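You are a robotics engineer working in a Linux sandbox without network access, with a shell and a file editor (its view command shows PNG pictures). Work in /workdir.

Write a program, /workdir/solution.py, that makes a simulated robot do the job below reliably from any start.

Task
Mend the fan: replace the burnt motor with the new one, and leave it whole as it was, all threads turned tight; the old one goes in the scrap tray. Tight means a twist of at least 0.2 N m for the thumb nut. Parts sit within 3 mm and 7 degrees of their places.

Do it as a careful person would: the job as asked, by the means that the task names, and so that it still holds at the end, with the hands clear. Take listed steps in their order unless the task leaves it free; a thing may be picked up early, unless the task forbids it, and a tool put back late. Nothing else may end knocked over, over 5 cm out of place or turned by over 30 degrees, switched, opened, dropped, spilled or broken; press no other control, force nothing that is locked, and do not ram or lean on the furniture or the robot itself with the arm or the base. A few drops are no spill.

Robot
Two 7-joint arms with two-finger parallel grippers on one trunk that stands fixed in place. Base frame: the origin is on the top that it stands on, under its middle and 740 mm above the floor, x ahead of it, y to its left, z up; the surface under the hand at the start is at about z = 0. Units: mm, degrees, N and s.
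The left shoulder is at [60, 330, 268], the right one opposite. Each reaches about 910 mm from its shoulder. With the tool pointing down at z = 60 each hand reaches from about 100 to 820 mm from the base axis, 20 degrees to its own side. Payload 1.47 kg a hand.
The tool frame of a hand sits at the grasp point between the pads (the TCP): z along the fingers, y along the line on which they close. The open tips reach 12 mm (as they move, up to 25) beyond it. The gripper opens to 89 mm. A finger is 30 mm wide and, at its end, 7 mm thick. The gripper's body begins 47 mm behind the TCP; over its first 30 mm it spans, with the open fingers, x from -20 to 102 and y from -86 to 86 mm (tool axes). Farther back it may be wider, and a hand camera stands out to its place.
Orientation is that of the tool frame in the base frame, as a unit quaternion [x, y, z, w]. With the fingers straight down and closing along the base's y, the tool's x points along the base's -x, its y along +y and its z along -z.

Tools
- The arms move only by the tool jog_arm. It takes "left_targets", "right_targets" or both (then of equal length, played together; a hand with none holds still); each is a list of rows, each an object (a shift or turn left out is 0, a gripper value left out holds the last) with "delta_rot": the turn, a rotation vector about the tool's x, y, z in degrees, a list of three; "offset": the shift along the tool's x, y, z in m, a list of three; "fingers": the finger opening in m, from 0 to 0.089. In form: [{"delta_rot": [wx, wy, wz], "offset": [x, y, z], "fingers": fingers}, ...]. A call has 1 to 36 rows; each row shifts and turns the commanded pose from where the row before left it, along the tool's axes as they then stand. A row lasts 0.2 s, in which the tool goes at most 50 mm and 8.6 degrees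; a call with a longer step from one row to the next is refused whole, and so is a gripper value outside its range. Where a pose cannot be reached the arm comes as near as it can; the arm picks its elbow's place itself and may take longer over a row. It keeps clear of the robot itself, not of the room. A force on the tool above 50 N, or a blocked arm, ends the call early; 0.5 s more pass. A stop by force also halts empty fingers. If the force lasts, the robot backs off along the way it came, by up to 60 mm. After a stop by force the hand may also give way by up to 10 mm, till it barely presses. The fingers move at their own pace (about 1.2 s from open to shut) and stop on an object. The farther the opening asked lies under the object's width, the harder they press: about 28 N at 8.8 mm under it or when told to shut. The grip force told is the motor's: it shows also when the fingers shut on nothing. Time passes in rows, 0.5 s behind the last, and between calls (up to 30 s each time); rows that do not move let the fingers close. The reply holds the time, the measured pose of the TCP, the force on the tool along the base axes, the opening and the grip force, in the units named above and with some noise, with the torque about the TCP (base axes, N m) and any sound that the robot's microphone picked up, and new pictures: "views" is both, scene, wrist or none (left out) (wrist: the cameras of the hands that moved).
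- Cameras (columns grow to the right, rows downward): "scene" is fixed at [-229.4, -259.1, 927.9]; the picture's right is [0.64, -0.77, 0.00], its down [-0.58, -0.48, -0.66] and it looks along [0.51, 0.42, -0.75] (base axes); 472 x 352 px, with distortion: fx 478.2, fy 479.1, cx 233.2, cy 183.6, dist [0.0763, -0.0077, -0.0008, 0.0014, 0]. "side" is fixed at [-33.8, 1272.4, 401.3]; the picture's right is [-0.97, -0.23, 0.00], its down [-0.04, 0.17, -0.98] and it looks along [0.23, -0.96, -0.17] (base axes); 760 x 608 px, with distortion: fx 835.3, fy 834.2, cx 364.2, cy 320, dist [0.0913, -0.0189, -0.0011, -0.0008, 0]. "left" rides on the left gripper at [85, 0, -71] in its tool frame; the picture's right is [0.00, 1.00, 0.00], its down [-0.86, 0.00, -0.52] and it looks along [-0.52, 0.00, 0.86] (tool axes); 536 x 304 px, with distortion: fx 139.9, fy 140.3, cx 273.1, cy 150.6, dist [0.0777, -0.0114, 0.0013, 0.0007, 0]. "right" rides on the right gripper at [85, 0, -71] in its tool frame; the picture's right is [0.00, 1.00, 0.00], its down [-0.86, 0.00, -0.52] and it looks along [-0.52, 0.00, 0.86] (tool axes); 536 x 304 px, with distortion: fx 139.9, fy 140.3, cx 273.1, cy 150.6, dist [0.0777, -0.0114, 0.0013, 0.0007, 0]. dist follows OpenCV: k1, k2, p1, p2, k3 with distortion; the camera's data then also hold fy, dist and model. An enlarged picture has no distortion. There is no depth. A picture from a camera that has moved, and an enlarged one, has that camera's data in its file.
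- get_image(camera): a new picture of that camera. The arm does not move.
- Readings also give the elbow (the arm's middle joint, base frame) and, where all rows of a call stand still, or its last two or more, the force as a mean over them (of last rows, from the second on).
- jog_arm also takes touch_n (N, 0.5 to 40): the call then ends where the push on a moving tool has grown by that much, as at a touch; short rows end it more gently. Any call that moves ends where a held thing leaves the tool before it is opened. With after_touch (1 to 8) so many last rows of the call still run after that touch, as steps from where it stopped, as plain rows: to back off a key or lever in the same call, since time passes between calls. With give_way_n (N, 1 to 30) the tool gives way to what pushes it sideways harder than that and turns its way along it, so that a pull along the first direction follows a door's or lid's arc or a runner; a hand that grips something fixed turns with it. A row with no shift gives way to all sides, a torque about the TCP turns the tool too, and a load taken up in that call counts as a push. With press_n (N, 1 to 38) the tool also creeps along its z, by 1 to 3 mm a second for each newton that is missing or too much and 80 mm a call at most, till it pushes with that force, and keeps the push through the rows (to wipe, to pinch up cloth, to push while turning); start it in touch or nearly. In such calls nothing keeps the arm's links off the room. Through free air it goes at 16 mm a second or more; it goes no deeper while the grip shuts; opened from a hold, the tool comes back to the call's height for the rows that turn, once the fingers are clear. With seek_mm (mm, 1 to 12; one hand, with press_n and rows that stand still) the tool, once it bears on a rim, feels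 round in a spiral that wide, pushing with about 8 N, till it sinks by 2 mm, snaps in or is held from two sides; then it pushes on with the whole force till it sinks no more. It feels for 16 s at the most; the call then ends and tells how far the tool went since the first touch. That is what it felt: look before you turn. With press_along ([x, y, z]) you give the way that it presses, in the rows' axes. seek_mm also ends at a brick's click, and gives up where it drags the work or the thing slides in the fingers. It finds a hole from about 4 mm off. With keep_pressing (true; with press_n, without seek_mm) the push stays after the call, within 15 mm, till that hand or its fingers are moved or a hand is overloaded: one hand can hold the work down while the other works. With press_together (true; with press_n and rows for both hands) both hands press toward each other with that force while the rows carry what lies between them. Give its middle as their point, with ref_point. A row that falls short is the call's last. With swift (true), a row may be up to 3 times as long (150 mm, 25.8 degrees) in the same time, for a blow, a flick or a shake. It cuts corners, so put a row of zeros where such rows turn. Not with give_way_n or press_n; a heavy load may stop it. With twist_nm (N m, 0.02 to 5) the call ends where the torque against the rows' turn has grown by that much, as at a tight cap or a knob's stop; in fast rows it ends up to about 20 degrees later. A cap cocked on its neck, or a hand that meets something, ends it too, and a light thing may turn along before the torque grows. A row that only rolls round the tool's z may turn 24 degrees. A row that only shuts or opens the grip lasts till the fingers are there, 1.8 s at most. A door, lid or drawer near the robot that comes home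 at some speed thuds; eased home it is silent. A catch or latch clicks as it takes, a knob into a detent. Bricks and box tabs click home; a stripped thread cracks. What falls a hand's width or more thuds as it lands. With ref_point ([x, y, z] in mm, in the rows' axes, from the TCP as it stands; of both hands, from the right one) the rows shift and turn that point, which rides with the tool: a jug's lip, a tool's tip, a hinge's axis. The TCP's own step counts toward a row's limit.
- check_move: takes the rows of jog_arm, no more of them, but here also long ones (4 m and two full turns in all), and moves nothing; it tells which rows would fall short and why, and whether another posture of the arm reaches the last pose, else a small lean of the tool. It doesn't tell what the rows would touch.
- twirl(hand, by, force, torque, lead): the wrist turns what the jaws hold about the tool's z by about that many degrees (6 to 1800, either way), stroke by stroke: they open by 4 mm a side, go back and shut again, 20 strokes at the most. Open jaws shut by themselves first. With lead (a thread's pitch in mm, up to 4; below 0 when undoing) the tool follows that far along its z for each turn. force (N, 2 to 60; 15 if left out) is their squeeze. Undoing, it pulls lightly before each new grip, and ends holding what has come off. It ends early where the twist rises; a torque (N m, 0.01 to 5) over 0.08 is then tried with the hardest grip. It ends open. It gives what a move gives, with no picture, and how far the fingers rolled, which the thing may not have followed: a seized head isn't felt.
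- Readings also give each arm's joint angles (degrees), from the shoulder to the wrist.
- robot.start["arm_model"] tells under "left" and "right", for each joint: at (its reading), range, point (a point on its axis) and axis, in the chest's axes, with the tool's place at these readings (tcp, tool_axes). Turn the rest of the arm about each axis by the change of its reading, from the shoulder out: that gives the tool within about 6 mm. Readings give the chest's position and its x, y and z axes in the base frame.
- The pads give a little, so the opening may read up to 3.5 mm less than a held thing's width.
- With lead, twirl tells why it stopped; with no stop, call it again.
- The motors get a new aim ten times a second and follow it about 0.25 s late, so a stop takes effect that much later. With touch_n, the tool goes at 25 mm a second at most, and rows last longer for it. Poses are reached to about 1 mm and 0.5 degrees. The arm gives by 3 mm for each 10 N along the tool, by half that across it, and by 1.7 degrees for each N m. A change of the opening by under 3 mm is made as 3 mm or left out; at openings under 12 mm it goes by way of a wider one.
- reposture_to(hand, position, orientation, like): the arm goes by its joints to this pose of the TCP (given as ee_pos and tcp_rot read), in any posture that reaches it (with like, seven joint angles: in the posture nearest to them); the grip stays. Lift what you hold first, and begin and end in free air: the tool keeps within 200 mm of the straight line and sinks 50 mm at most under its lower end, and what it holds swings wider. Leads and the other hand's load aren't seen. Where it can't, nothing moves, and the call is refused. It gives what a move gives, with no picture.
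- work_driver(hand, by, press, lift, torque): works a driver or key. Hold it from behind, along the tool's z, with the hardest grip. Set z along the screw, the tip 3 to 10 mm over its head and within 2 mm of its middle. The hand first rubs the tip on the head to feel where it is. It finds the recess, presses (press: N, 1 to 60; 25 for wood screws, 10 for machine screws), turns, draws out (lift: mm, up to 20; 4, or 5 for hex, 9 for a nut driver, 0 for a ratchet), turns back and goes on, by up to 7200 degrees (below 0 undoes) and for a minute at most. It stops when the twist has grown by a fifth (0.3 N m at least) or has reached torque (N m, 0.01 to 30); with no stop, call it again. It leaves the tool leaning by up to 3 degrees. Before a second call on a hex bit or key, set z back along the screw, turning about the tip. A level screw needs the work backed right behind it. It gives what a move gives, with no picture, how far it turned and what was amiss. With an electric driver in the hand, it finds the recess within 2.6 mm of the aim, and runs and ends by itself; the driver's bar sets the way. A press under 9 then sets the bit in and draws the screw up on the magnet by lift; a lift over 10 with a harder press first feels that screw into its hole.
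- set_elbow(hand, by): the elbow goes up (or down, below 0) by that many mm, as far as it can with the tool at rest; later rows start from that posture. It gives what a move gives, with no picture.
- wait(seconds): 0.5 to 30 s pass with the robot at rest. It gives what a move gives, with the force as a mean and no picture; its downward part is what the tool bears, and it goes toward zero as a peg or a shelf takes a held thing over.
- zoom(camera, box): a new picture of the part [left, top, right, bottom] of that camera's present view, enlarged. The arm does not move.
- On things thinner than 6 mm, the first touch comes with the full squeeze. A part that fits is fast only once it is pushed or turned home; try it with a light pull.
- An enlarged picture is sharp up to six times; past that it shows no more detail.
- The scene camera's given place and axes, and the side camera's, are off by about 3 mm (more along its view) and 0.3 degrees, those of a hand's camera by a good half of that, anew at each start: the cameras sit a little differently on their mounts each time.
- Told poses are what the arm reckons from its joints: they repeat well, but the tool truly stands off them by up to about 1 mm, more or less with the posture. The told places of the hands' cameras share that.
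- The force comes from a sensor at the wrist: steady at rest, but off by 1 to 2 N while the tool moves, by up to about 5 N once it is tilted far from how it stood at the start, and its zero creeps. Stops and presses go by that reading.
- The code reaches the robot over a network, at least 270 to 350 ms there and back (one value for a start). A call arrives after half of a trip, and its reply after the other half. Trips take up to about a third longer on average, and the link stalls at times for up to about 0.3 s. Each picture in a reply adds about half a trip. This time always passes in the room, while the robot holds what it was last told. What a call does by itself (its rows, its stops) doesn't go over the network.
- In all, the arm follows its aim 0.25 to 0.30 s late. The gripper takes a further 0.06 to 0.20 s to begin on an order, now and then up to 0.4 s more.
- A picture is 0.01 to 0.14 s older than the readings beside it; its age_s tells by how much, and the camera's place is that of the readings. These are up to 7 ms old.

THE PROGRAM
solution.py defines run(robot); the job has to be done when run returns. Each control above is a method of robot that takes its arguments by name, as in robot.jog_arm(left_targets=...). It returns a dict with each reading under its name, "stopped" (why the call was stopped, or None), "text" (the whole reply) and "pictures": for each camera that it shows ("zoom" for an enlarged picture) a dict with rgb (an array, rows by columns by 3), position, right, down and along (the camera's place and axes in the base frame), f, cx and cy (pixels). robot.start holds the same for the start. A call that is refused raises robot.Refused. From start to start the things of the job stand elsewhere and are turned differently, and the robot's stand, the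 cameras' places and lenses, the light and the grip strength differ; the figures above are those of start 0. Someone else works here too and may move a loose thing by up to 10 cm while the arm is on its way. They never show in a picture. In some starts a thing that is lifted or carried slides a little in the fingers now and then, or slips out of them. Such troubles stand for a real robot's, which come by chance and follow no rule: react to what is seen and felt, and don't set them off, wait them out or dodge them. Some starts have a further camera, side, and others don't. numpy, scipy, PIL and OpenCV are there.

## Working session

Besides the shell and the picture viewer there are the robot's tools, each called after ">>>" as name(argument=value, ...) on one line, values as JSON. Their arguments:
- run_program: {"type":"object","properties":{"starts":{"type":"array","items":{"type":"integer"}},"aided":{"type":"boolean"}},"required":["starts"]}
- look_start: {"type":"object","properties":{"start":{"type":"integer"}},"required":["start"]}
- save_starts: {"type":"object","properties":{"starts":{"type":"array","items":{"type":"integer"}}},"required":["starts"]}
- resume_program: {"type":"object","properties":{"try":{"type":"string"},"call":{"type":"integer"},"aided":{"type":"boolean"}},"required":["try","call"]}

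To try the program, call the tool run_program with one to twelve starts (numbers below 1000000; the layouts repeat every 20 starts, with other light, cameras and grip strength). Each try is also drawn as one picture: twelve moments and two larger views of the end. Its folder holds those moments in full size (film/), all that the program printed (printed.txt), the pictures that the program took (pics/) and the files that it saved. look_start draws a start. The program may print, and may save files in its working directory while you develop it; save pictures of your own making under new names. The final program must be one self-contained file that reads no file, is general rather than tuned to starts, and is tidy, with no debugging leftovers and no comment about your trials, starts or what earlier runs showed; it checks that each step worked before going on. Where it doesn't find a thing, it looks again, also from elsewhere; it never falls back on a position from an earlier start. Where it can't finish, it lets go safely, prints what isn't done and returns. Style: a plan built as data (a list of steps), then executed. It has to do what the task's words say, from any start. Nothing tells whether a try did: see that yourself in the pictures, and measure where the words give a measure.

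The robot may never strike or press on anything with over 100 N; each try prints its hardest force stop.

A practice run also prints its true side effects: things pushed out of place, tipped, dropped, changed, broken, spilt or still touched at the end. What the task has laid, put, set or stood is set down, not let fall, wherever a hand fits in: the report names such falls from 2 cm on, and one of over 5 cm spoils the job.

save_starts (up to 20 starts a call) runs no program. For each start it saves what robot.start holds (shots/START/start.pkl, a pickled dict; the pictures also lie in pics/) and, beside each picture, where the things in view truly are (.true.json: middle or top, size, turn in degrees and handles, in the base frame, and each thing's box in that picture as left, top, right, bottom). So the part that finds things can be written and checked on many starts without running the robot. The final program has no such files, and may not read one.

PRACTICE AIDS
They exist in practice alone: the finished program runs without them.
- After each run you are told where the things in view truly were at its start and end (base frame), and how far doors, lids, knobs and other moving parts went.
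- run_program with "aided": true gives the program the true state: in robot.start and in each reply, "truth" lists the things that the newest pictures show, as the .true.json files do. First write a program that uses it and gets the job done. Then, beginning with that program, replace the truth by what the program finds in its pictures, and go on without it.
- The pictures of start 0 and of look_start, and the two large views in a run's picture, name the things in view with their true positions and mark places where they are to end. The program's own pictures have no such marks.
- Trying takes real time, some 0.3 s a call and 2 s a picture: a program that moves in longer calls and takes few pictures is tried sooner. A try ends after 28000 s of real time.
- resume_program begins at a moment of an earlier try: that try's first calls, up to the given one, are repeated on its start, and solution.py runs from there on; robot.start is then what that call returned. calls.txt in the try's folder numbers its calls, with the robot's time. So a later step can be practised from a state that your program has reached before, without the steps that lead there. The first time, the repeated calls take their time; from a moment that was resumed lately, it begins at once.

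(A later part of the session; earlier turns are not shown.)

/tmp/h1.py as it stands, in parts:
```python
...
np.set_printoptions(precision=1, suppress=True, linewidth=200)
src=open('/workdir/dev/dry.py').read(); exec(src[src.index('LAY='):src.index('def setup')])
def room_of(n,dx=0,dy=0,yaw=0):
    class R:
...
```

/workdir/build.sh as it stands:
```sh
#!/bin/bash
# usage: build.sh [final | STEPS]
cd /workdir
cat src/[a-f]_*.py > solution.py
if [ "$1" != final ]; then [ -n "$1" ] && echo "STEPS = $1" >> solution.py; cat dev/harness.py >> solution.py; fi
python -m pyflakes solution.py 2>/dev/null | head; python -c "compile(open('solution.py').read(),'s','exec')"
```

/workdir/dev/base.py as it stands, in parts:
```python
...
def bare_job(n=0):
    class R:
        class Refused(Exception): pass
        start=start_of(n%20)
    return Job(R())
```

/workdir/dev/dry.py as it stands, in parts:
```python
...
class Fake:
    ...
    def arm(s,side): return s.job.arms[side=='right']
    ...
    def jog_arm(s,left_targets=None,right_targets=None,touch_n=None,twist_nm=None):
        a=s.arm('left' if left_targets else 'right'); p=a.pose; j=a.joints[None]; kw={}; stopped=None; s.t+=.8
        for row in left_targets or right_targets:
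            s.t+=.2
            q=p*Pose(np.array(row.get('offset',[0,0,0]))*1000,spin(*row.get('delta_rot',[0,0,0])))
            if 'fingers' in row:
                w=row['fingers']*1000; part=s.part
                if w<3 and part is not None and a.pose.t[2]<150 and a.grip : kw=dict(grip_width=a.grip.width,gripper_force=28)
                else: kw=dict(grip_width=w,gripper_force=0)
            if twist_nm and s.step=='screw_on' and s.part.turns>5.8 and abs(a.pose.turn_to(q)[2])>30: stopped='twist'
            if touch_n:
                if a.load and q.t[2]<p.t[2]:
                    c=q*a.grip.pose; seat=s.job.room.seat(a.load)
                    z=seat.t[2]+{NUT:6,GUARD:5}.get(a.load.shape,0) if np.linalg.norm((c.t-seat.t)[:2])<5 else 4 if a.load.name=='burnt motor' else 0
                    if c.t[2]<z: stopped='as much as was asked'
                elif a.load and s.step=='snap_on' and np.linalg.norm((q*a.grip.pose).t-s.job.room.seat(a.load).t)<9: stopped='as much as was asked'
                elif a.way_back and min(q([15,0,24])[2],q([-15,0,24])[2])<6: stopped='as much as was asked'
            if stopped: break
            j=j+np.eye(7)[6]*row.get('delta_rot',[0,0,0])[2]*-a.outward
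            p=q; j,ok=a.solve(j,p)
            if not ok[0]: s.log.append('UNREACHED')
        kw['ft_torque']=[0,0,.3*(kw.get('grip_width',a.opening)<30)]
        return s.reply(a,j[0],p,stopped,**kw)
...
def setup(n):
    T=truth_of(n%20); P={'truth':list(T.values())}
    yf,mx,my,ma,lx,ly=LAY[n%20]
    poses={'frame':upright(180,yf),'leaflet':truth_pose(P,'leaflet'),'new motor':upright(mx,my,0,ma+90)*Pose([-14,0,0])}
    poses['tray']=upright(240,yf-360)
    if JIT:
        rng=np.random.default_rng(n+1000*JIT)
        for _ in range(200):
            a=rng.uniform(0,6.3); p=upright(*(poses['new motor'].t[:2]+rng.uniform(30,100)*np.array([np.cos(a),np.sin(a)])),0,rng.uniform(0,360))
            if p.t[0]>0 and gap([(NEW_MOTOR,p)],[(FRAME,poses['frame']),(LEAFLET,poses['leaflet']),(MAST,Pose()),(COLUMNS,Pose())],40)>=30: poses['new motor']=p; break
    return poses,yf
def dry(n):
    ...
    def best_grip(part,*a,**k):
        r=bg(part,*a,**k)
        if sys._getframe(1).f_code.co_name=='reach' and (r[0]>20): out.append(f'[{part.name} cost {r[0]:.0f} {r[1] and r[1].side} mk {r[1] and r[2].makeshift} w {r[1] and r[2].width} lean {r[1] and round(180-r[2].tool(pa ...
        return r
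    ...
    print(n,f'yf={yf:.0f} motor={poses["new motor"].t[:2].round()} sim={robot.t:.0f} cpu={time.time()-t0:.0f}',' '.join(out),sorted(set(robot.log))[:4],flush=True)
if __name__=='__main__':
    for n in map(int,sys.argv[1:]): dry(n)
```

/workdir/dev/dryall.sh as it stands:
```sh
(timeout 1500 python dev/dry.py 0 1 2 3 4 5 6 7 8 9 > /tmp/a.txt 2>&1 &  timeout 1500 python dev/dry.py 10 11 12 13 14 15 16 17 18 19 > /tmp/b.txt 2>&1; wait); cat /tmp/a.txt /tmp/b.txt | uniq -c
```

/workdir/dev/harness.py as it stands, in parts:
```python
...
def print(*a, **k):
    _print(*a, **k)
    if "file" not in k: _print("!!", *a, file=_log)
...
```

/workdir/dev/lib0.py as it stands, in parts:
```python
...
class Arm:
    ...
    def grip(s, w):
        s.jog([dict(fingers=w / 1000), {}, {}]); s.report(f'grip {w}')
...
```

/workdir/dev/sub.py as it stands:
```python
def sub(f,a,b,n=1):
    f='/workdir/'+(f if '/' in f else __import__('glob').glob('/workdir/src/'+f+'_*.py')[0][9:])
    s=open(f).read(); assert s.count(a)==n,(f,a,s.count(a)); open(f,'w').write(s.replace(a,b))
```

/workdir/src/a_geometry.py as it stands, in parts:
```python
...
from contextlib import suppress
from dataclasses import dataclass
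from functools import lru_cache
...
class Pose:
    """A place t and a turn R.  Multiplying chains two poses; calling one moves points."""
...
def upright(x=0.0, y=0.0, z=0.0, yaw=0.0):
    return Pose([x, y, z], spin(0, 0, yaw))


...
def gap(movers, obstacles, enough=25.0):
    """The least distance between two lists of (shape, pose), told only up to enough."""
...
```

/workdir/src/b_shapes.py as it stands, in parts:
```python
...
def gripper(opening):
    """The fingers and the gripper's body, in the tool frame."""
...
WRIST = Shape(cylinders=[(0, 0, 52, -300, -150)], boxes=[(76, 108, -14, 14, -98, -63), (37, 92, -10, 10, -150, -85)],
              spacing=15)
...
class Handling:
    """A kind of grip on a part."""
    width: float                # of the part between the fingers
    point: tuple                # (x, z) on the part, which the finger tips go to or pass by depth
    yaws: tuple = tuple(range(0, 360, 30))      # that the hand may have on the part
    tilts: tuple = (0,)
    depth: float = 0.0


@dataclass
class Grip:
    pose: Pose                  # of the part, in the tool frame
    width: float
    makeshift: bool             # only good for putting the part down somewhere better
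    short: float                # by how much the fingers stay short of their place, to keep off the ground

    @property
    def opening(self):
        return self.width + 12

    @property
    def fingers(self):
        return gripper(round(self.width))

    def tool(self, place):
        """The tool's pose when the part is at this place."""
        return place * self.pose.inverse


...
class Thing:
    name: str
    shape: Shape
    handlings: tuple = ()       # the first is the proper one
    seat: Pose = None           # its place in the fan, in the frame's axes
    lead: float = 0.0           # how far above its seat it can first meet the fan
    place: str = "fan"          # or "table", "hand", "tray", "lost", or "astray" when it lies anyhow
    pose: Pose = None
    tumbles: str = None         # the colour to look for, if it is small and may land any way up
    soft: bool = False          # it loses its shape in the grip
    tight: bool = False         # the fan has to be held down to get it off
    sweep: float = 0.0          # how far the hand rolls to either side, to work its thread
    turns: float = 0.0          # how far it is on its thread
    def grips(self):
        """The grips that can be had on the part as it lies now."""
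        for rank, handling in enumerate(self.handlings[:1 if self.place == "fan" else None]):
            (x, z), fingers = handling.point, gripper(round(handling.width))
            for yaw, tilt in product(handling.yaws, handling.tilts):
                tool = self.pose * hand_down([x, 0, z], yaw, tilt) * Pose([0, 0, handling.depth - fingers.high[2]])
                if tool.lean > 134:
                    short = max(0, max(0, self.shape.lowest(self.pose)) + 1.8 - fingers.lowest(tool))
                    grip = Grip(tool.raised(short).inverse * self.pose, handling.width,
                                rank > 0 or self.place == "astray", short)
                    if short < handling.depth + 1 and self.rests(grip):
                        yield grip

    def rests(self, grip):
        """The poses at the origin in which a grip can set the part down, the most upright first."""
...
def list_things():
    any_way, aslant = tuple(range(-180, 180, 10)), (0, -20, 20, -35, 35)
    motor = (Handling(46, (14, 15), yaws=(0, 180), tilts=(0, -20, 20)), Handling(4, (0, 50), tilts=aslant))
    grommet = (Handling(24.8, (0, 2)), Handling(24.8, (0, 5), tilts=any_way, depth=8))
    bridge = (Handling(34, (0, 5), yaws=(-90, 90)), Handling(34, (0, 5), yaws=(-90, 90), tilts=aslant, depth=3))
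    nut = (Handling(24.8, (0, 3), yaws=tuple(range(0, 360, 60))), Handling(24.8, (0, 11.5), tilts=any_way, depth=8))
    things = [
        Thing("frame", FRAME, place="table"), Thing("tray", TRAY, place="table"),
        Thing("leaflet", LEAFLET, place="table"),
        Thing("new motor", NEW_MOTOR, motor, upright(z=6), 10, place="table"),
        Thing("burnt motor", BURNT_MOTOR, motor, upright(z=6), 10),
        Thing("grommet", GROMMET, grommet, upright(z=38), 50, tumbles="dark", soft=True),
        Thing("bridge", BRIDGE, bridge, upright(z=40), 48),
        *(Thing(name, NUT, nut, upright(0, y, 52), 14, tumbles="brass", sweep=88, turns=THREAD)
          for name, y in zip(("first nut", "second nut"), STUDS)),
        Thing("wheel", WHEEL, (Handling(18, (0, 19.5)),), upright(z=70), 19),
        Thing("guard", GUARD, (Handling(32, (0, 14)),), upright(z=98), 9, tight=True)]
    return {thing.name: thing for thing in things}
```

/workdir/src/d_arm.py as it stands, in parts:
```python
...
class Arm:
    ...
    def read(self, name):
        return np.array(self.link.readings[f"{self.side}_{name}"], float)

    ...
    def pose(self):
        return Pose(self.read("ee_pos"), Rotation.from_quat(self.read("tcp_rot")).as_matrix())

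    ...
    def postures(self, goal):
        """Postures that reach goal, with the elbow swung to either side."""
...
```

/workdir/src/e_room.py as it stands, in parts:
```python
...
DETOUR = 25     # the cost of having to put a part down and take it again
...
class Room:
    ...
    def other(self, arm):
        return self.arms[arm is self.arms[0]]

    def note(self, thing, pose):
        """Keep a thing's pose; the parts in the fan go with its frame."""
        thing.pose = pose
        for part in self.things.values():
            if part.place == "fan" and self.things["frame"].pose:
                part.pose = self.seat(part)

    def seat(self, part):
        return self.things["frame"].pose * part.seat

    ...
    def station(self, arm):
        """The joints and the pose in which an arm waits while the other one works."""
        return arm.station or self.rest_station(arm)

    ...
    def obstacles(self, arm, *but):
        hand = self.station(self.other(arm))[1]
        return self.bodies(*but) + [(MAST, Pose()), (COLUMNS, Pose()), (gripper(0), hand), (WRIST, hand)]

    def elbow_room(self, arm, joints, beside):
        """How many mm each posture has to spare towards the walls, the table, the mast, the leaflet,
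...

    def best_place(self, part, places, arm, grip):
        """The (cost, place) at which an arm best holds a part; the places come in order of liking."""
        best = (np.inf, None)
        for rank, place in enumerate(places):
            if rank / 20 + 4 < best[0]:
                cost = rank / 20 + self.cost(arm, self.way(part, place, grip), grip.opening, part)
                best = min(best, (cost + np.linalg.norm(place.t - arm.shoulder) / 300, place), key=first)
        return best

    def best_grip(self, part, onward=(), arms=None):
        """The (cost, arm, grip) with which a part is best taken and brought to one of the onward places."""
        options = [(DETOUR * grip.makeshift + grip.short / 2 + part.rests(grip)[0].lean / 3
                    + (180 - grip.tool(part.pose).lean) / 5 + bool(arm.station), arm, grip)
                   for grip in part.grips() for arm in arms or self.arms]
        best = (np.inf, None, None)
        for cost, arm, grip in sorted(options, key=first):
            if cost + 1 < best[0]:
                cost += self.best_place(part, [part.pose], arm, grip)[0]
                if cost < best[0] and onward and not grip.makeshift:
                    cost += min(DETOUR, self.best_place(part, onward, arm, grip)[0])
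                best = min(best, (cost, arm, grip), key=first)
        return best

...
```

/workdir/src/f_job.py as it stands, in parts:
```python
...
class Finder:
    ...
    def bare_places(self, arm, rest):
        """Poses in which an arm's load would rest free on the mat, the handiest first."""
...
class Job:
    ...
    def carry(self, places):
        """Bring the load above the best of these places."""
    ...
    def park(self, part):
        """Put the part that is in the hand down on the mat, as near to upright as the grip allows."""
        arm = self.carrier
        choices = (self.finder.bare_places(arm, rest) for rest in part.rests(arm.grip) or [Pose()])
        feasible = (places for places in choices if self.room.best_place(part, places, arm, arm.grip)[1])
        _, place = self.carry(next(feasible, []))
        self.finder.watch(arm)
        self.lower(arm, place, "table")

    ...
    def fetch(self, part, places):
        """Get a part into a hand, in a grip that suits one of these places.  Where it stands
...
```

```bash
cd /workdir && cat /tmp/h1.py | head -30; cat > /tmp/g1.py <<'EOF'
import sys; sys.argv=['x']
exec(open('/workdir/dev/dry.py').read().replace("if __name__=='__main__':","if 0:"))
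def room_of(n):
    poses,yf=setup(n); job=bare_job(n); room=job.room
    room.low[1]=min(room.low[1],yf-646); room.high=np.maximum(room.high,[638,yf+648,0])
    for k,p in poses.items(): room.note(job.things[k],p)
    for k in ('burnt motor','grommet','bridge','first nut','second nut','wheel','guard'): job.things[k].place='lost'
    return job
for n in (1,5,10,11,13,2,18):
    job=room_of(n); room=job.room; m=job.things['new motor']; print(n,m.pose.t.round(),round(m.pose.yaw))
    for g in m.grips():
        if g.makeshift: continue
        for a in job.arms:
            way=room.way(m,m.pose,g); obs=room.obstacles(a,m)
            gaps=[min((round(gap([(gripper(58),p),(WRIST,p)],[o])),i) for i,o in enumerate(obs)) for p in way]
            j,c=room.postures(a,way)
            why=''
            if not np.isfinite(c).any():
                for p in way:
                    j=a.postures(p); sl=np.minimum(j-a.limits[:,0],a.limits[:,1]-j).min(1) if len(j) else np.array([]); sp=room.elbow_room(a,j,room.station(room.other(a))[0]) if len(j) else np.array([])
                    why+=f' n={len(j)} best(slack,spare)={max(zip(np.minimum(sl-5,sp).round(),sl.round(),sp.round()),default=None)}'
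            print('   ',a.side,'camyaw',round(np.degrees(np.arctan2(way[0].R[1,0],way[0].R[0,0]))),'lean',round(180-way[0].lean),round(way[0].R[2,0],1),'gaps',gaps,'strain',round(c.min(initial=np.inf),1),'seat',[round(room.best_place(m,[room.seat(m)*upright(yaw=y)],a,g)[0],1) for y in (0,)],why.replace('np.float64',''))
EOF
python /tmp/g1.py
```

```text
import os; os.environ['OMP_NUM_THREADS']=os.environ['OPENBLAS_NUM_THREADS']='1'
import pickle, sys, glob, time, json
for f in sorted(glob.glob('/workdir/src/[a-e]_*.py')): exec(compile(open(f).read(), f, 'exec'))
np.set_printoptions(precision=1, suppress=True, linewidth=200)
src=open('/workdir/dev/dry.py').read(); exec(src[src.index('LAY='):src.index('def setup')])
def room_of(n,dx=0,dy=0,yaw=0):
    class R:
        class Refused(Exception): pass
        start=pickle.load(open(f'/workdir/shots/{n}/start.pkl','rb'))
    link=Link(R()); arms=[Arm(link,s) for s in ('left','right')]; T=list_things(); room=Room(arms,T)
    yf,mx,my,ma,lx,ly=LAY[n]
    T['leaflet'].pose=upright(lx,ly,0,0); T['tray'].pose=upright(240,yf-360); T['new motor'].pose=upright(mx,my,0,ma+90)*Pose([-14,0,0])
    room.note(T['frame'],upright(180+dx,yf+dy,0,yaw)); room.low[1]=min(-500,yf-646); room.high[:2]=638,max(500,yf+648)
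    return room
if __name__=='__main__':
  for n in range(20):
    room=room_of(n); t0=time.time(); out=[]
    for k in range(3):
        try: a,w=room.best_hold(room.things['guard'])
        except Trouble as e: out.append('FAIL'); break
        out.append(f'{a.side[0]}({w[0].t[0]:.0f},{w[0].t[1]:.0f},{np.degrees(np.arctan2(w[0].R[1,0],w[0].R[0,0])):.0f},{180-w[0].lean:.0f})')
        room.failures.append((a,room.things['frame'].pose*w[0]))
    print(n,LAY[n][0],out,round(time.time()-t0),flush=True)
1 [193. 294.   0.] 85
    left camyaw 85 lean 0 0.0 gaps [(0, 4), (0, 4)] strain inf seat [np.float64(13.9)]  n=11 best(slack,spare)=((-17.0), (-12.0), (28.0)) n=5 best(slack,spare)=((10.0), (15.0), (25.0))
    right camyaw 85 lean 0 0.0 gaps [(0, 4), (0, 4)] strain 6.5 seat [np.float64(8.0)] 
    left camyaw 85 lean 20 -0.3 gaps [(0, 4), (0, 4)] strain inf seat [np.float64(6.4)]  n=33 best(slack,spare)=((-10.0), (-5.0), (-2.0)) n=15 best(slack,spare)=((8.0), (13.0), (20.0))
    right camyaw 85 lean 20 -0.3 gaps [(0, 4), (0, 4)] strain inf seat [np.float64(6.1)]  n=0 best(slack,spare)=None n=0 best(slack,spare)=None
    left camyaw 85 lean 20 0.3 gaps [(0, 4), (0, 4)] strain inf seat [inf]  n=33 best(slack,spare)=((-6.0), (-1.0), (59.0)) n=18 best(slack,spare)=((11.0), (16.0), (31.0))
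    right camyaw 85 lean 20 0.3 gaps [(0, 4), (0, 4)] strain 4.1 seat [inf] 
    left camyaw -95 lean 0 0.0 gaps [(0, 4), (0, 4)] strain inf seat [np.float64(13.9)]  n=11 best(slack,spare)=((-17.0), (-12.0), (28.0)) n=5 best(slack,spare)=((10.0), (15.0), (25.0))
    right camyaw -95 lean 0 0.0 gaps [(0, 4), (0, 4)] strain 10.7 seat [np.float64(8.0)] 
    left camyaw -95 lean 20 -0.3 gaps [(0, 4), (0, 4)] strain inf seat [inf]  n=33 best(slack,spare)=((-6.0), (-1.0), (59.0)) n=18 best(slack,spare)=((13.0), (18.0), (31.0))
    right camyaw -95 lean 20 -0.3 gaps [(0, 4), (0, 4)] strain 4.2 seat [inf] 
    left camyaw -95 lean 20 0.3 gaps [(0, 4), (0, 4)] strain inf seat [np.float64(6.8)]  n=33 best(slack,spare)=((-10.0), (-5.0), (-2.0)) n=15 best(slack,spare)=((8.0), (13.0), (19.0))
    right camyaw -95 lean 20 0.3 gaps [(0, 4), (0, 4)] strain inf seat [np.float64(6.3)]  n=0 best(slack,spare)=None n=0 best(slack,spare)=None
5 [181. 423.   0.] -57
    left camyaw -57 lean 0 0.0 gaps [(0, 4), (0, 4)] strain inf seat [np.float64(13.9)]  n=11 best(slack,spare)=((-11.0), (-6.0), (43.0)) n=5 best(slack,spare)=((10.0), (15.0), (41.0))
    right camyaw -57 lean 0 0.0 gaps [(0, 4), (0, 4)] strain inf seat [np.float64(8.0)]  n=0 best(slack,spare)=None n=0 best(slack,spare)=None
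    left camyaw -57 lean 20 -0.3 gaps [(0, 4), (0, 4)] strain inf seat [np.float64(6.4)]  n=33 best(slack,spare)=((-4.0), (1.0), (70.0)) n=18 best(slack,spare)=((14.0), (19.0), (45.0))
    right camyaw -57 lean 20 -0.3 gaps [(0, 4), (0, 4)] strain 2.4 seat [np.float64(6.1)] 
    left camyaw -57 lean 20 0.3 gaps [(0, 4), (0, 4)] strain inf seat [inf]  n=33 best(slack,spare)=((-4.0), (1.0), (22.0)) n=18 best(slack,spare)=((11.0), (16.0), (44.0))
    right camyaw -57 lean 20 0.3 gaps [(0, 4), (0, 4)] strain inf seat [inf]  n=0 best(slack,spare)=None n=0 best(slack,spare)=None
    left camyaw 123 lean 0 0.0 gaps [(0, 4), (0, 4)] strain inf seat [np.float64(13.9)]  n=11 best(slack,spare)=((-11.0), (-6.0), (43.0)) n=5 best(slack,spare)=((10.0), (15.0), (41.0))
    right camyaw 123 lean 0 0.0 gaps [(0, 4), (0, 4)] strain inf seat [np.float64(8.0)]  n=0 best(slack,spare)=None n=0 best(slack,spare)=None
    left camyaw 123 lean 20 -0.3 gaps [(0, 4), (0, 4)] strain inf seat [inf]  n=33 best(slack,spare)=((-4.0), (1.0), (22.0)) n=18 best(slack,spare)=((11.0), (16.0), (44.0))
    right camyaw 123 lean 20 -0.3 gaps [(0, 4), (0, 4)] strain inf seat [inf]  n=0 best(slack,spare)=None n=0 best(slack,spare)=None
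    left camyaw 123 lean 20 0.3 gaps [(0, 4), (0, 4)] strain inf seat [np.float64(6.8)]  n=33 best(slack,spare)=((-4.0), (1.0), (70.0)) n=18 best(slack,spare)=((12.0), (17.0), (45.0))
    right camyaw 123 lean 20 0.3 gaps [(0, 4), (0, 4)] strain 2.4 seat [np.float64(6.3)] 
10 [265. 364.   0.] 168
    left camyaw 168 lean 0 0.0 gaps [(14, 4), (14, 4)] strain inf seat [np.float64(8.8)]  n=11 best(slack,spare)=((-2.0), (3.0), (85.0)) n=5 best(slack,spare)=((13.0), (18.0), (17.0))
    right camyaw 168 lean 0 0.0 gaps [(14, 4), (14, 4)] strain inf seat [np.float64(7.9)]  n=11 best(slack,spare)=((29.0), (34.0), (46.0)) n=0 best(slack,spare)=None
    left camyaw 168 lean 20 -0.3 gaps [(0, 4), (0, 4)] strain inf seat [np.float64(5.5)]  n=0 best(slack,spare)=None n=12 best(slack,spare)=((1.0), (6.0), (4.0))
    right camyaw 168 lean 20 -0.3 gaps [(0, 4), (0, 4)] strain inf seat [np.float64(5.8)]  n=33 best(slack,spare)=((-26.0), (30.0), (-26.0)) n=0 best(slack,spare)=None
    left camyaw 168 lean 20 0.3 gaps [(25, 0), (25, 0)] strain 3.0 seat [inf] 
    right camyaw 168 lean 20 0.3 gaps [(25, 0), (25, 0)] strain inf seat [inf]  n=0 best(slack,spare)=None n=0 best(slack,spare)=None
    left camyaw -12 lean 0 0.0 gaps [(25, 0), (25, 0)] strain inf seat [np.float64(9.4)]  n=11 best(slack,spare)=((-2.0), (3.0), (85.0)) n=5 best(slack,spare)=((13.0), (18.0), (83.0))
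    right camyaw -12 lean 0 0.0 gaps [(25, 0), (25, 0)] strain inf seat [np.float64(8.5)]  n=11 best(slack,spare)=((30.0), (35.0), (41.0)) n=0 best(slack,spare)=None
    left camyaw -12 lean 20 -0.3 gaps [(25, 0), (25, 0)] strain 1.2 seat [inf] 
    right camyaw -12 lean 20 -0.3 gaps [(25, 0), (25, 0)] strain inf seat [inf]  n=0 best(slack,spare)=None n=0 best(slack,spare)=None
    left camyaw -12 lean 20 0.3 gaps [(0, 4), (12, 4)] strain inf seat [np.float64(5.7)]  n=0 best(slack,spare)=None n=12 best(slack,spare)=((1.0), (6.0), (51.0))
    right camyaw -12 lean 20 0.3 gaps [(0, 4), (12, 4)] strain inf seat [np.float64(6.0)]  n=33 best(slack,spare)=((-26.0), (31.0), (-26.0)) n=0 best(slack,spare)=None
11 [196. 291.   0.] 153
    left camyaw 153 lean 0 0.0 gaps [(0, 4), (0, 4)] strain inf seat [np.float64(8.7)]  n=11 best(slack,spare)=((-20.0), (-15.0), (20.0)) n=5 best(slack,spare)=((-35.0), (13.0), (-35.0))
    right camyaw 153 lean 0 0.0 gaps [(0, 4), (0, 4)] strain inf seat [np.float64(7.9)]  n=11 best(slack,spare)=((-2.0), (72.0), (-2.0)) n=11 best(slack,spare)=((-57.0), (74.0), (-57.0))
    left camyaw 153 lean 20 -0.3 gaps [(0, 4), (0, 4)] strain inf seat [np.float64(5.7)]  n=0 best(slack,spare)=None n=3 best(slack,spare)=((-48.0), (-3.0), (-48.0))
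    right camyaw 153 lean 20 -0.3 gaps [(0, 4), (0, 4)] strain inf seat [np.float64(6.0)]  n=33 best(slack,spare)=((-93.0), (65.0), (-93.0)) n=33 best(slack,spare)=((-85.0), (60.0), (-85.0))
    left camyaw 153 lean 20 0.3 gaps [(0, 4), (0, 4)] strain 9.3 seat [inf] 
    right camyaw 153 lean 20 0.3 gaps [(0, 4), (0, 4)] strain inf seat [inf]  n=33 best(slack,spare)=((44.0), (74.0), (44.0)) n=33 best(slack,spare)=((-13.0), (83.0), (-13.0))
    left camyaw -27 lean 0 0.0 gaps [(0, 4), (21, 4)] strain inf seat [np.float64(9.4)]  n=11 best(slack,spare)=((-20.0), (-15.0), (20.0)) n=5 best(slack,spare)=((8.0), (13.0), (14.0))
    right camyaw -27 lean 0 0.0 gaps [(0, 4), (21, 4)] strain inf seat [np.float64(8.5)]  n=11 best(slack,spare)=((-2.0), (71.0), (-2.0)) n=11 best(slack,spare)=((-5.0), (74.0), (-5.0))
    left camyaw -27 lean 20 -0.3 gaps [(13, 2), (25, 0)] strain 6.4 seat [inf] 
    right camyaw -27 lean 20 -0.3 gaps [(13, 2), (25, 0)] strain 0.3 seat [inf] 
    left camyaw -27 lean 20 0.3 gaps [(0, 4), (0, 4)] strain inf seat [np.float64(5.7)]  n=0 best(slack,spare)=None n=3 best(slack,spare)=((-25.0), (-3.0), (-25.0))
    right camyaw -27 lean 20 0.3 gaps [(0, 4), (0, 4)] strain inf seat [np.float64(6.0)]  n=33 best(slack,spare)=((-93.0), (61.0), (-93.0)) n=33 best(slack,spare)=((-85.0), (60.0), (-85.0))
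13 [220. 370.   0.] -125
    left camyaw -125 lean 0 0.0 gaps [(13, 4), (13, 4)] strain inf seat [np.float64(8.8)]  n=11 best(slack,spare)=((-11.0), (-6.0), (46.0)) n=5 best(slack,spare)=((10.0), (15.0), (30.0))
    right camyaw -125 lean 0 0.0 gaps [(13, 4), (13, 4)] strain inf seat [np.float64(7.9)]  n=11 best(slack,spare)=((23.0), (36.0), (23.0)) n=0 best(slack,spare)=None
    left camyaw -125 lean 20 -0.3 gaps [(0, 4), (0, 4)] strain inf seat [np.float64(5.5)]  n=0 best(slack,spare)=None n=12 best(slack,spare)=((4.0), (9.0), (20.0))
    right camyaw -125 lean 20 -0.3 gaps [(0, 4), (0, 4)] strain inf seat [np.float64(5.8)]  n=33 best(slack,spare)=((-24.0), (40.0), (-24.0)) n=33 best(slack,spare)=((-16.0), (51.0), (-16.0))
    left camyaw -125 lean 20 0.3 gaps [(22, 4), (22, 4)] strain 6.1 seat [inf] 
    right camyaw -125 lean 20 0.3 gaps [(22, 4), (22, 4)] strain inf seat [inf]  n=0 best(slack,spare)=None n=0 best(slack,spare)=None
    left camyaw 55 lean 0 0.0 gaps [(23, 4), (24, 4)] strain inf seat [np.float64(9.4)]  n=11 best(slack,spare)=((-11.0), (-6.0), (46.0)) n=5 best(slack,spare)=((10.0), (15.0), (44.0))
    right camyaw 55 lean 0 0.0 gaps [(23, 4), (24, 4)] strain inf seat [np.float64(8.5)]  n=11 best(slack,spare)=((23.0), (51.0), (23.0)) n=0 best(slack,spare)=None
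    left camyaw 55 lean 20 -0.3 gaps [(25, 0), (25, 0)] strain 4.9 seat [inf] 
    right camyaw 55 lean 20 -0.3 gaps [(25, 0), (25, 0)] strain inf seat [inf]  n=0 best(slack,spare)=None n=0 best(slack,spare)=None
    left camyaw 55 lean 20 0.3 gaps [(0, 4), (0, 4)] strain inf seat [np.float64(5.7)]  n=0 best(slack,spare)=None n=12 best(slack,spare)=((4.0), (9.0), (20.0))
    right camyaw 55 lean 20 0.3 gaps [(0, 4), (0, 4)] strain inf seat [np.float64(6.0)]  n=33 best(slack,spare)=((-24.0), (40.0), (-24.0)) n=33 best(slack,spare)=((-16.0), (84.0), (-16.0))
2 [ 31. 150.   0.] -113
    left camyaw -113 lean 0 0.0 gaps [(0, 3), (8, 3)] strain inf seat [np.float64(8.1)]  n=11 best(slack,spare)=((-1.0), (4.0), (87.0)) n=5 best(slack,spare)=((13.0), (18.0), (85.0))
    right camyaw -113 lean 0 0.0 gaps [(0, 3), (8, 3)] strain 5.1 seat [np.float64(8.0)] 
    left camyaw -113 lean 20 -0.3 gaps [(0, 3), (0, 3)] strain 1.2 seat [inf] 
    right camyaw -113 lean 20 -0.3 gaps [(0, 3), (0, 3)] strain 11.9 seat [inf] 
    left camyaw -113 lean 20 0.3 gaps [(0, 4), (9, 4)] strain inf seat [inf]  n=0 best(slack,spare)=None n=12 best(slack,spare)=((1.0), (6.0), (50.0))
    right camyaw -113 lean 20 0.3 gaps [(0, 4), (9, 4)] strain inf seat [inf]  n=33 best(slack,spare)=((-29.0), (51.0), (-29.0)) n=33 best(slack,spare)=((-27.0), (42.0), (-27.0))
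    left camyaw 67 lean 0 0.0 gaps [(8, 4), (8, 4)] strain inf seat [np.float64(10.6)]  n=11 best(slack,spare)=((-1.0), (4.0), (87.0)) n=5 best(slack,spare)=((13.0), (18.0), (19.0))
    right camyaw 67 lean 0 0.0 gaps [(8, 4), (8, 4)] strain 7.0 seat [np.float64(10.5)] 
    left camyaw 67 lean 20 -0.3 gaps [(0, 4), (0, 4)] strain inf seat [inf]  n=0 best(slack,spare)=None n=12 best(slack,spare)=((1.0), (6.0), (3.0))
    right camyaw 67 lean 20 -0.3 gaps [(0, 4), (0, 4)] strain inf seat [inf]  n=33 best(slack,spare)=((-29.0), (74.0), (-29.0)) n=33 best(slack,spare)=((-27.0), (84.0), (-27.0))
    left camyaw 67 lean 20 0.3 gaps [(0, 3), (0, 3)] strain 3.4 seat [np.float64(5.8)] 
    right camyaw 67 lean 20 0.3 gaps [(0, 3), (0, 3)] strain 11.8 seat [np.float64(5.9)] 
18 [ 50. 224.   0.] -51
    left camyaw -51 lean 0 0.0 gaps [(0, 4), (0, 4)] strain inf seat [np.float64(8.1)]  n=0 best(slack,spare)=None n=3 best(slack,spare)=((6.0), (11.0), (6.0))
    right camyaw -51 lean 0 0.0 gaps [(0, 4), (0, 4)] strain inf seat [np.float64(8.0)]  n=11 best(slack,spare)=((-13.0), (42.0), (-13.0)) n=11 best(slack,spare)=((-15.0), (9.0), (-15.0))
    left camyaw -51 lean 20 -0.3 gaps [(9, 4), (7, 4)] strain inf seat [np.float64(5.6)]  n=33 best(slack,spare)=((-0.0), (5.0), (27.0)) n=18 best(slack,spare)=((16.0), (21.0), (35.0))
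    right camyaw -51 lean 20 -0.3 gaps [(9, 4), (7, 4)] strain 4.3 seat [np.float64(5.7)] 
    left camyaw -51 lean 20 0.3 gaps [(0, 4), (0, 4)] strain inf seat [inf]  n=0 best(slack,spare)=None n=9 best(slack,spare)=((-19.0), (7.0), (-19.0))
    right camyaw -51 lean 20 0.3 gaps [(0, 4), (0, 4)] strain inf seat [inf]  n=33 best(slack,spare)=((-75.0), (44.0), (-75.0)) n=33 best(slack,spare)=((-66.0), (41.0), (-66.0))
    left camyaw 129 lean 0 0.0 gaps [(0, 4), (0, 4)] strain inf seat [np.float64(10.6)]  n=0 best(slack,spare)=None n=3 best(slack,spare)=((-5.0), (11.0), (-5.0))
    right camyaw 129 lean 0 0.0 gaps [(0, 4), (0, 4)] strain inf seat [np.float64(10.5)]  n=11 best(slack,spare)=((-13.0), (72.0), (-13.0)) n=11 best(slack,spare)=((-39.0), (81.0), (-39.0))
    left camyaw 129 lean 20 -0.3 gaps [(0, 4), (0, 4)] strain inf seat [inf]  n=0 best(slack,spare)=None n=9 best(slack,spare)=((-19.0), (7.0), (-19.0))
    right camyaw 129 lean 20 -0.3 gaps [(0, 4), (0, 4)] strain inf seat [inf]  n=33 best(slack,spare)=((-75.0), (77.0), (-75.0)) n=33 best(slack,spare)=((-66.0), (80.0), (-66.0))
    left camyaw 129 lean 20 0.3 gaps [(0, 4), (0, 4)] strain inf seat [np.float64(5.8)]  n=33 best(slack,spare)=((-0.0), (5.0), (27.0)) n=18 best(slack,spare)=((14.0), (21.0), (14.0))
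    right camyaw 129 lean 20 0.3 gaps [(0, 4), (0, 4)] strain inf seat [np.float64(5.9)]  n=33 best(slack,spare)=((47.0), (59.0), (47.0)) n=33 best(slack,spare)=((-8.0), (61.0), (-8.0))
```

```bash
cd /workdir && cat > /tmp/p2.py <<'EOF'
exec(open('/workdir/dev/sub.py').read())
sub('a','from dataclasses import dataclass','from dataclasses import dataclass, replace')
sub('b','''    depth: float = 0.0

''','''    depth: float = 0.0
    makeshift: bool = False     # only good for putting the part down somewhere better

''')
sub('b','''    makeshift: bool             # only good for putting the part down somewhere better
    short''','''    makeshift: bool
    short''')
sub('b','''    handlings: tuple = ()       # the first is the proper one
''','''    handlings: tuple = ()
''')
sub('b','''        for rank, handling in enumerate(self.handlings[:1 if self.place == "fan" else None]):
''','''        for handling in self.handlings:
''')
sub('b','''                if tool.lean > 134:
''','''                if tool.lean > 134 and not (handling.makeshift and self.place == "fan"):
''')
sub('b','''rank > 0 or self.place == "astray", short)''','''handling.makeshift or self.place == "astray", short)''')
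sub('b','''    motor = (Handling(46, (14, 15), yaws=(0, 180), tilts=(0, -20, 20)), Handling(4, (0, 50), tilts=aslant))
    grommet = (Handling(24.8, (0, 2)), Handling(24.8, (0, 5), tilts=any_way, depth=8))
    bridge = (Handling(34, (0, 5), yaws=(-90, 90)), Handling(34, (0, 5), yaws=(-90, 90), tilts=aslant, depth=3))
    nut = (Handling(24.8, (0, 3), yaws=tuple(range(0, 360, 60))), Handling(24.8, (0, 11.5), tilts=any_way, depth=8))
''','''    motor = (Handling(46, (14, 15), yaws=(0, 180), tilts=(0, -20, 20)),
             Handling(70, (13.5, 12), yaws=(-90, 90), tilts=(0, -20, 20)),
             Handling(4, (0, 50), tilts=aslant, depth=0, makeshift=True))
    grommet = Handling(24.8, (0, 2)), Handling(24.8, (0, 5), tilts=any_way, depth=8, makeshift=True)
    bridge = (Handling(34, (0, 5), yaws=(-90, 90)),
              Handling(34, (0, 5), yaws=(-90, 90), tilts=aslant, depth=3, makeshift=True))
    nut = (Handling(24.8, (0, 3), yaws=tuple(range(0, 360, 60))),
           Handling(24.8, (0, 11.5), tilts=any_way, depth=8, makeshift=True))
'''.replace('depth=0, ',''))
sub('e','''    def best_place(self, part, places, arm, grip):
        """The (cost, place) at which an arm best holds a part; the places come in order of liking."""
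        best = (np.inf, None)
        for rank, place in enumerate(places):
            if rank / 20 + 4 < best[0]:
                cost = rank / 20 + self.cost(arm, self.way(part, place, grip), grip.opening, part)
                best = min(best, (cost + np.linalg.norm(place.t - arm.shoulder) / 300, place), key=first)
        return best
''','''    def best_place(self, part, places, arm, grip, for_later=False):
        """The (cost, place) at which an arm best holds a part; the places come in order of liking.
        A part that is left there for later should also be easy to fetch."""
        best = (np.inf, None)
        for rank, place in enumerate(places):
            if rank / 20 + 4 < best[0]:
                cost = (rank / 20 + np.linalg.norm(place.t - arm.shoulder) / 300
                        + self.cost(arm, self.way(part, place, grip), grip.opening, part))
                if for_later and cost < best[0]:
                    left = replace(part, pose=place, place="table")
                    cost += np.clip(self.best_grip(left, [self.seat(part)])[0] - 20, 0, 2 * DETOUR)
                best = min(best, (cost, place), key=first)
        return best
''')
sub('e','''        options = [(DETOUR * grip.makeshift + grip.short / 2 + part.rests(grip)[0].lean / 3
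''','''        options = [(1.5 * DETOUR * grip.makeshift + grip.short / 2 + part.rests(grip)[0].lean / 3 + grip.width / 12
''')
sub('f','''        choices = (self.finder.bare_places(arm, rest) for rest in part.rests(arm.grip) or [Pose()])
        feasible = (places for places in choices if self.room.best_place(part, places, arm, arm.grip)[1])
        _, place = self.carry(next(feasible, []))
''','''        places = (self.room.best_place(part, self.finder.bare_places(arm, rest), arm, arm.grip, rest.lean < 1)[1]
                  for rest in part.rests(arm.grip) or [Pose()])
        _, place = self.carry(list(islice(filter(None, places), 1)))
''')
f='/workdir/dev/dry.py'; s=open(f).read()
s=s.replace("(r[0]>20)","(r[0]>25 or r[1] and r[2].width==70)")
open(f,'w').write(s)
EOF
python /tmp/p2.py; ./build.sh; time bash dev/dryall.sh
```

```text
      1 0 yf=110 motor=[317. 295.] sim=1220 cpu=23 hold:r(45,-79,105,55) guar:l(320,460) whee:r(194,-65) burn:r firs:r(320,103) seco:r(320,19) brid:r(341,-107) grom:r(320,166) burn:r(240,-250) [new motor cost 11 right mk False w 70 lean 0] new:r grom:r brid:r firs:r seco:r whee:r guar:l []
      1 1 yf=160 motor=[193. 294.] sim=1330 cpu=34 hold:r(45,-79,105,55) guar:l(320,460) whee:r(173,-23) burn:r firs:r(362,-170) seco:r(425,-191) brid:r(404,-275) grom:r(509,-170) burn:r(240,-200) [new motor cost 40 right mk False w 70 lean 20] [new motor cost 10 right mk False w 70 lean 0] new:r grom:r brid:r firs:r seco:r whee:r guar:l []
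      1 2 yf=10 motor=[ 31. 150.] sim=1309 cpu=33 hold:l(45,79,-105,55) guar:r(425,-275) whee:r(152,187) burn:r firs:r(236,-149) seco:r(173,-128) brid:r(404,-422) grom:r(299,-212) burn:l(218,-350) [new motor cost 32 right mk False w 46 lean 0] new:r grom:l brid:r firs:l seco:l whee:r guar:r []
      1 3 yf=-40 motor=[230.  91.] sim=1244 cpu=23 hold:r(49,-85,120,63) guar:l(320,208) whee:l(194,-212) burn:l firs:l(320,-44) seco:l(320,-128) brid:l(488,208) grom:l(320,19) burn:r(240,-400) new:r grom:r brid:l firs:l seco:l whee:l guar:r []
      1 4 yf=110 motor=[351. 250.] sim=1216 cpu=21 hold:r(45,-79,105,55) guar:l(341,418) whee:r(194,-65) burn:r firs:r(320,103) seco:r(320,40) brid:r(341,-86) grom:r(383,-191) burn:r(240,-250) [new motor cost 14 right mk False w 70 lean 0] new:r grom:r brid:r firs:r seco:r whee:r guar:l []
      1 5 yf=160 motor=[181. 423.] sim=1298 cpu=34 hold:r(45,-79,105,55) guar:l(362,376) whee:r(173,-23) burn:r firs:r(278,19) seco:r(278,-44) brid:r(383,-275) grom:r(488,-254) burn:r(218,-200) [new motor cost 41 left mk False w 70 lean 20] [new motor cost 19 left mk False w 70 lean 0] new:l grom:r brid:r firs:r seco:r whee:r guar:l []
      1 6 yf=-40 motor=[162. 147.] sim=1243 cpu=20 hold:l(45,79,-105,55) guar:r(425,-401) whee:r(299,124) burn:r firs:l(320,-44) seco:l(320,19) brid:l(152,-191) grom:l(320,-107) burn:r(240,-400) [new motor cost 12 right mk False w 70 lean 0] new:r grom:r brid:l firs:l seco:l whee:l guar:r []
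      1 7 yf=60 motor=[270. 228.] sim=1258 cpu=22 hold:r(45,-79,105,55) guar:l(362,355) whee:l(173,-128) burn:l firs:l(320,19) seco:r(299,-65) brid:r(320,-170) grom:r(173,208) burn:l(240,-300) [new motor cost 13 right mk False w 70 lean 0] new:r grom:r brid:r firs:r seco:r whee:l guar:l []
      1 8 yf=10 motor=[221. 222.] sim=1243 cpu=24 hold:r(49,-85,120,63) guar:l(362,355) whee:l(173,-170) burn:l firs:l(320,-65) seco:l(278,-128) brid:l(509,355) grom:l(341,-128) burn:l(218,-350) [new motor cost 12 right mk False w 70 lean 0] new:r grom:r brid:l firs:l seco:l whee:l guar:l []
      1 9 yf=60 motor=[314.  80.] sim=1255 cpu=21 hold:r(45,-79,105,55) guar:l(341,397) whee:l(173,-128) burn:l firs:l(320,-2) seco:r(299,-65) brid:r(173,208) grom:r(362,-44) burn:l(240,-300) [new motor cost 13 left mk False w 70 lean 0] new:l grom:l brid:r firs:r seco:r whee:l guar:l []
      1 10 yf=60 motor=[265. 364.] sim=1271 cpu=24 hold:r(45,-79,105,55) guar:l(404,397) whee:l(173,-128) burn:l firs:l(320,-23) seco:r(278,-86) brid:r(173,208) grom:r(320,-128) burn:l(240,-300) [new motor cost 23 right mk False w 70 lean 20] new:r grom:r brid:r firs:r seco:r whee:l guar:l []
      1 11 yf=60 motor=[196. 291.] sim=1362 cpu=30 hold:r(45,-79,105,55) guar:l(362,376) whee:l(173,-128) burn:l firs:l(278,-86) seco:r(194,208) brid:r(404,-275) grom:r(299,-149) burn:l(240,-300) [new motor cost 38 right mk False w 46 lean 20] new:r grom:l brid:r firs:l seco:r whee:l guar:l []
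      1 12 yf=60 motor=[324. 298.] sim=1262 cpu=25 hold:r(45,-79,105,55) guar:l(404,397) whee:l(173,-128) burn:l firs:l(320,61) seco:r(299,-65) brid:r(173,208) grom:r(320,124) burn:l(240,-300) [new motor cost 16 left mk False w 70 lean 0] new:l grom:r brid:r firs:r seco:r whee:l guar:l []
      1 13 yf=60 motor=[220. 370.] sim=1290 cpu=21 hold:r(45,-79,105,55) guar:l(362,418) whee:l(173,-128) burn:l firs:l(320,61) seco:r(299,-65) brid:r(173,208) grom:r(278,-128) burn:l(240,-300) [new motor cost 22 right mk False w 70 lean 20] new:r grom:l brid:r firs:r seco:r whee:l guar:l []
      1 14 yf=-140 motor=[ 67. 151.] sim=1296 cpu=22 hold:l(45,79,-105,55) guar:r(215,61) whee:l(341,208) burn:l firs:l(446,187) seco:l(215,-275) brid:l(530,208) grom:l(446,250) burn:r(240,-500) [new motor cost 16 right mk False w 70 lean 0] new:r grom:l brid:l firs:l seco:l whee:l guar:l []
      1 15 yf=60 motor=[232. 200.] sim=1304 cpu=24 hold:l(85,49,-150,63) guar:r(404,-422) whee:r(257,-128) burn:r firs:r(320,61) seco:r(320,-23) brid:r(341,187) grom:r(152,-86) burn:l(240,-300) [new motor cost 12 right mk False w 70 lean 0] new:r grom:l brid:r firs:r seco:r whee:l guar:r []
      1 16 yf=110 motor=[286. 280.] sim=1219 cpu=24 hold:r(45,-79,105,55) guar:l(341,418) whee:r(194,-65) burn:r firs:r(320,103) seco:r(320,40) brid:r(341,-65) grom:r(278,-128) burn:r(240,-250) [new motor cost 11 right mk False w 70 lean 0] new:r grom:r brid:r firs:r seco:r whee:r guar:l []
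      1 17 yf=10 motor=[206. 237.] sim=1264 cpu=23 hold:l(49,85,-120,63) guar:r(425,-422) whee:r(236,-170) burn:r firs:r(173,145) seco:r(236,145) brid:r(341,187) grom:r(131,187) burn:r(240,-350) new:r grom:r brid:r firs:r seco:r whee:l guar:r []
      1 18 yf=10 motor=[ 50. 224.] sim=1217 cpu=23 hold:l(49,85,-120,63) guar:r(236,208) whee:r(299,-149) burn:r firs:r(320,19) seco:r(341,-44) brid:r(404,-359) grom:r(320,82) burn:r(240,-350) [new motor cost 27 right mk False w 46 lean 20] new:r grom:r brid:r firs:r seco:r whee:r guar:r []
      1 19 yf=-40 motor=[130. 155.] sim=1296 cpu=27 hold:l(45,79,-105,55) guar:r(425,-338) whee:r(383,-506) burn:r firs:l(152,-191) seco:l(215,-191) brid:l(362,313) grom:l(215,103) burn:l(240,-400) [new motor cost 13 right mk False w 70 lean 0] new:r grom:r brid:l firs:l seco:l whee:r guar:r []
real	4m16.595s
user	8m15.026s
sys	0m0.381s
```

>>> run_program(starts=[1,14], aided=true)

```text
start 1: the program ran to its end; ended at 149 s after 79 calls; force stops 0; side effects: ef guard is still touched; picture: runs/033_start1/film.png
truly, at the start (base frame, mm): new motor middle [194.0, 308.0, 41.0], turned -5.0 degrees; motor bridge middle [180.0, 160.0, 46.0], turned -90.0 degrees; fan wheel middle [181.0, 159.0, 86.0], turned -90.0 degrees; thumb nut middle [180.0, 214.0, 60.0], turned -90.0 degrees; thumb nut middle [180.0, 106.0, 60.0], turned -90.0 degrees; fan guard middle [180.0, 160.0, 112.0], turned -90.0 degrees; burnt motor middle [194.0, 160.0, 47.0], turned -90.0 degrees; scrap top [240.0, -200.0, 4.0], turned -90.0 degrees; leaflet middle [427.0, 118.0, 133.0], turned -102.0 degrees
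truly, at the end (base frame, mm): new motor middle [194.0, 308.0, 41.0], turned -5.0 degrees; motor bridge middle [180.0, 161.0, 46.0], turned -90.0 degrees; fan wheel middle [181.0, 159.0, 86.0], turned -90.0 degrees; thumb nut middle [180.0, 215.0, 60.0], turned -90.0 degrees; thumb nut middle [180.0, 107.0, 60.0], turned -90.0 degrees; fan guard middle [437.0, 611.0, 366.0], turned 166.0 degrees; burnt motor middle [193.0, 161.0, 47.0], turned -90.0 degrees; scrap top [240.0, -200.0, 4.0], turned -90.0 degrees
Beginning a step again: the right arm was stopped: stopped (right hand): the arm was blocked (forearm on something outside); the commanded pose is now the measured one
Beginning a step again: the right arm was stopped: stopped (right hand): the arm was blocked (forearm on something outside); the commanded pose is now the measured one
Beginning a step again: the right arm was stopped: stopped (right hand): the arm was blocked (forearm on something outside); the commanded pose is now the measured one
Beginning a step again: the right arm was stopped: stopped (right hand): the arm was blocked (forearm on something outside); the commanded pose is now the measured one
Beginning a step again: the right arm was stopped: stopped (right hand): the arm was blocked (forearm on something outside); the commanded pose is now the measured one
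Beginning a step again: the right arm was stopped: stopped (right hand): the arm was blocked (forearm on something outside); the commanded pose is now the measured one
Beginning a step again: the right arm was stopped: stopped (right hand): the arm was blocked (forearm on something outside); the commanded pose is now the measured one
Giving up: the right arm was stopped: stopped (right hand): the arm was blocked (forearm on something outside); the commanded pose is now the measured one
While drawing back: the right arm was stopped: stopped (right hand): the arm was blocked (forearm on something outside); the commanded pose is now the measured one
While drawing back: the right arm was stopped: stopped (right hand): the arm was blocked (forearm on something outside); the commanded pose is now the measured one
Not done: take off guard; note yaw wheel; take off wheel; note layout burnt motor, bridge, first nut, second nut; unscrew first nut; unscrew second nut; take off bridge; take off grommet; scrap burnt motor; put in new motor; put in grommet; put in bridge; screw on first nut; screw on second nut; put in wheel; snap on guard; clear hands

start 14: the program ran to its end; ended at 1513 s after 749 calls; force stops 0; side effects: none; picture: runs/033_start14/film.png
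truly, at the start (base frame, mm): new motor middle [72.0, 138.0, 41.0], turned -161.0 degrees; grommet middle [180.0, -140.0, 45.0], turned -90.0 degrees; motor bridge middle [180.0, -140.0, 46.0], turned -90.0 degrees; fan wheel middle [181.0, -141.0, 86.0], turned -90.0 degrees; thumb nut middle [180.0, -86.0, 60.0], turned -90.0 degrees; thumb nut middle [180.0, -194.0, 60.0], turned -90.0 degrees; fan guard middle [180.0, -140.0, 112.0], turned -90.0 degrees; burnt motor middle [194.0, -140.0, 47.0], turned -90.0 degrees; scrap top [240.0, -500.0, 4.0], turned -90.0 degrees; leaflet middle [435.0, -94.0, 133.0], turned -102.0 degrees; scrap tray middle [240.0, -500.0, 18.0], turned -90.0 degrees; fan frame middle [180.0, -140.0, 53.0], turned -90.0 degrees
truly, at the end (base frame, mm): new motor middle [156.0, -133.0, 47.0], turned -131.0 degrees; grommet middle [146.0, -124.0, 45.0], turned -130.0 degrees; motor bridge middle [146.0, -124.0, 46.0], turned -131.0 degrees; fan wheel middle [145.0, -125.0, 86.0], turned -131.0 degrees; thumb nut middle [181.0, -83.0, 60.0], turned 26.0 degrees; thumb nut middle [110.0, -165.0, 60.0], turned 14.0 degrees; fan guard middle [145.0, -124.0, 112.0], turned -131.0 degrees; burnt motor middle [241.0, -513.0, 45.0], turned -180.0 degrees; scrap top [240.0, -500.0, 4.0], turned -90.0 degrees; scrap tray middle [240.0, -500.0, 18.0], turned -90.0 degrees
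Beginning a step again: the frame is not where it was
The fan is mended.
```

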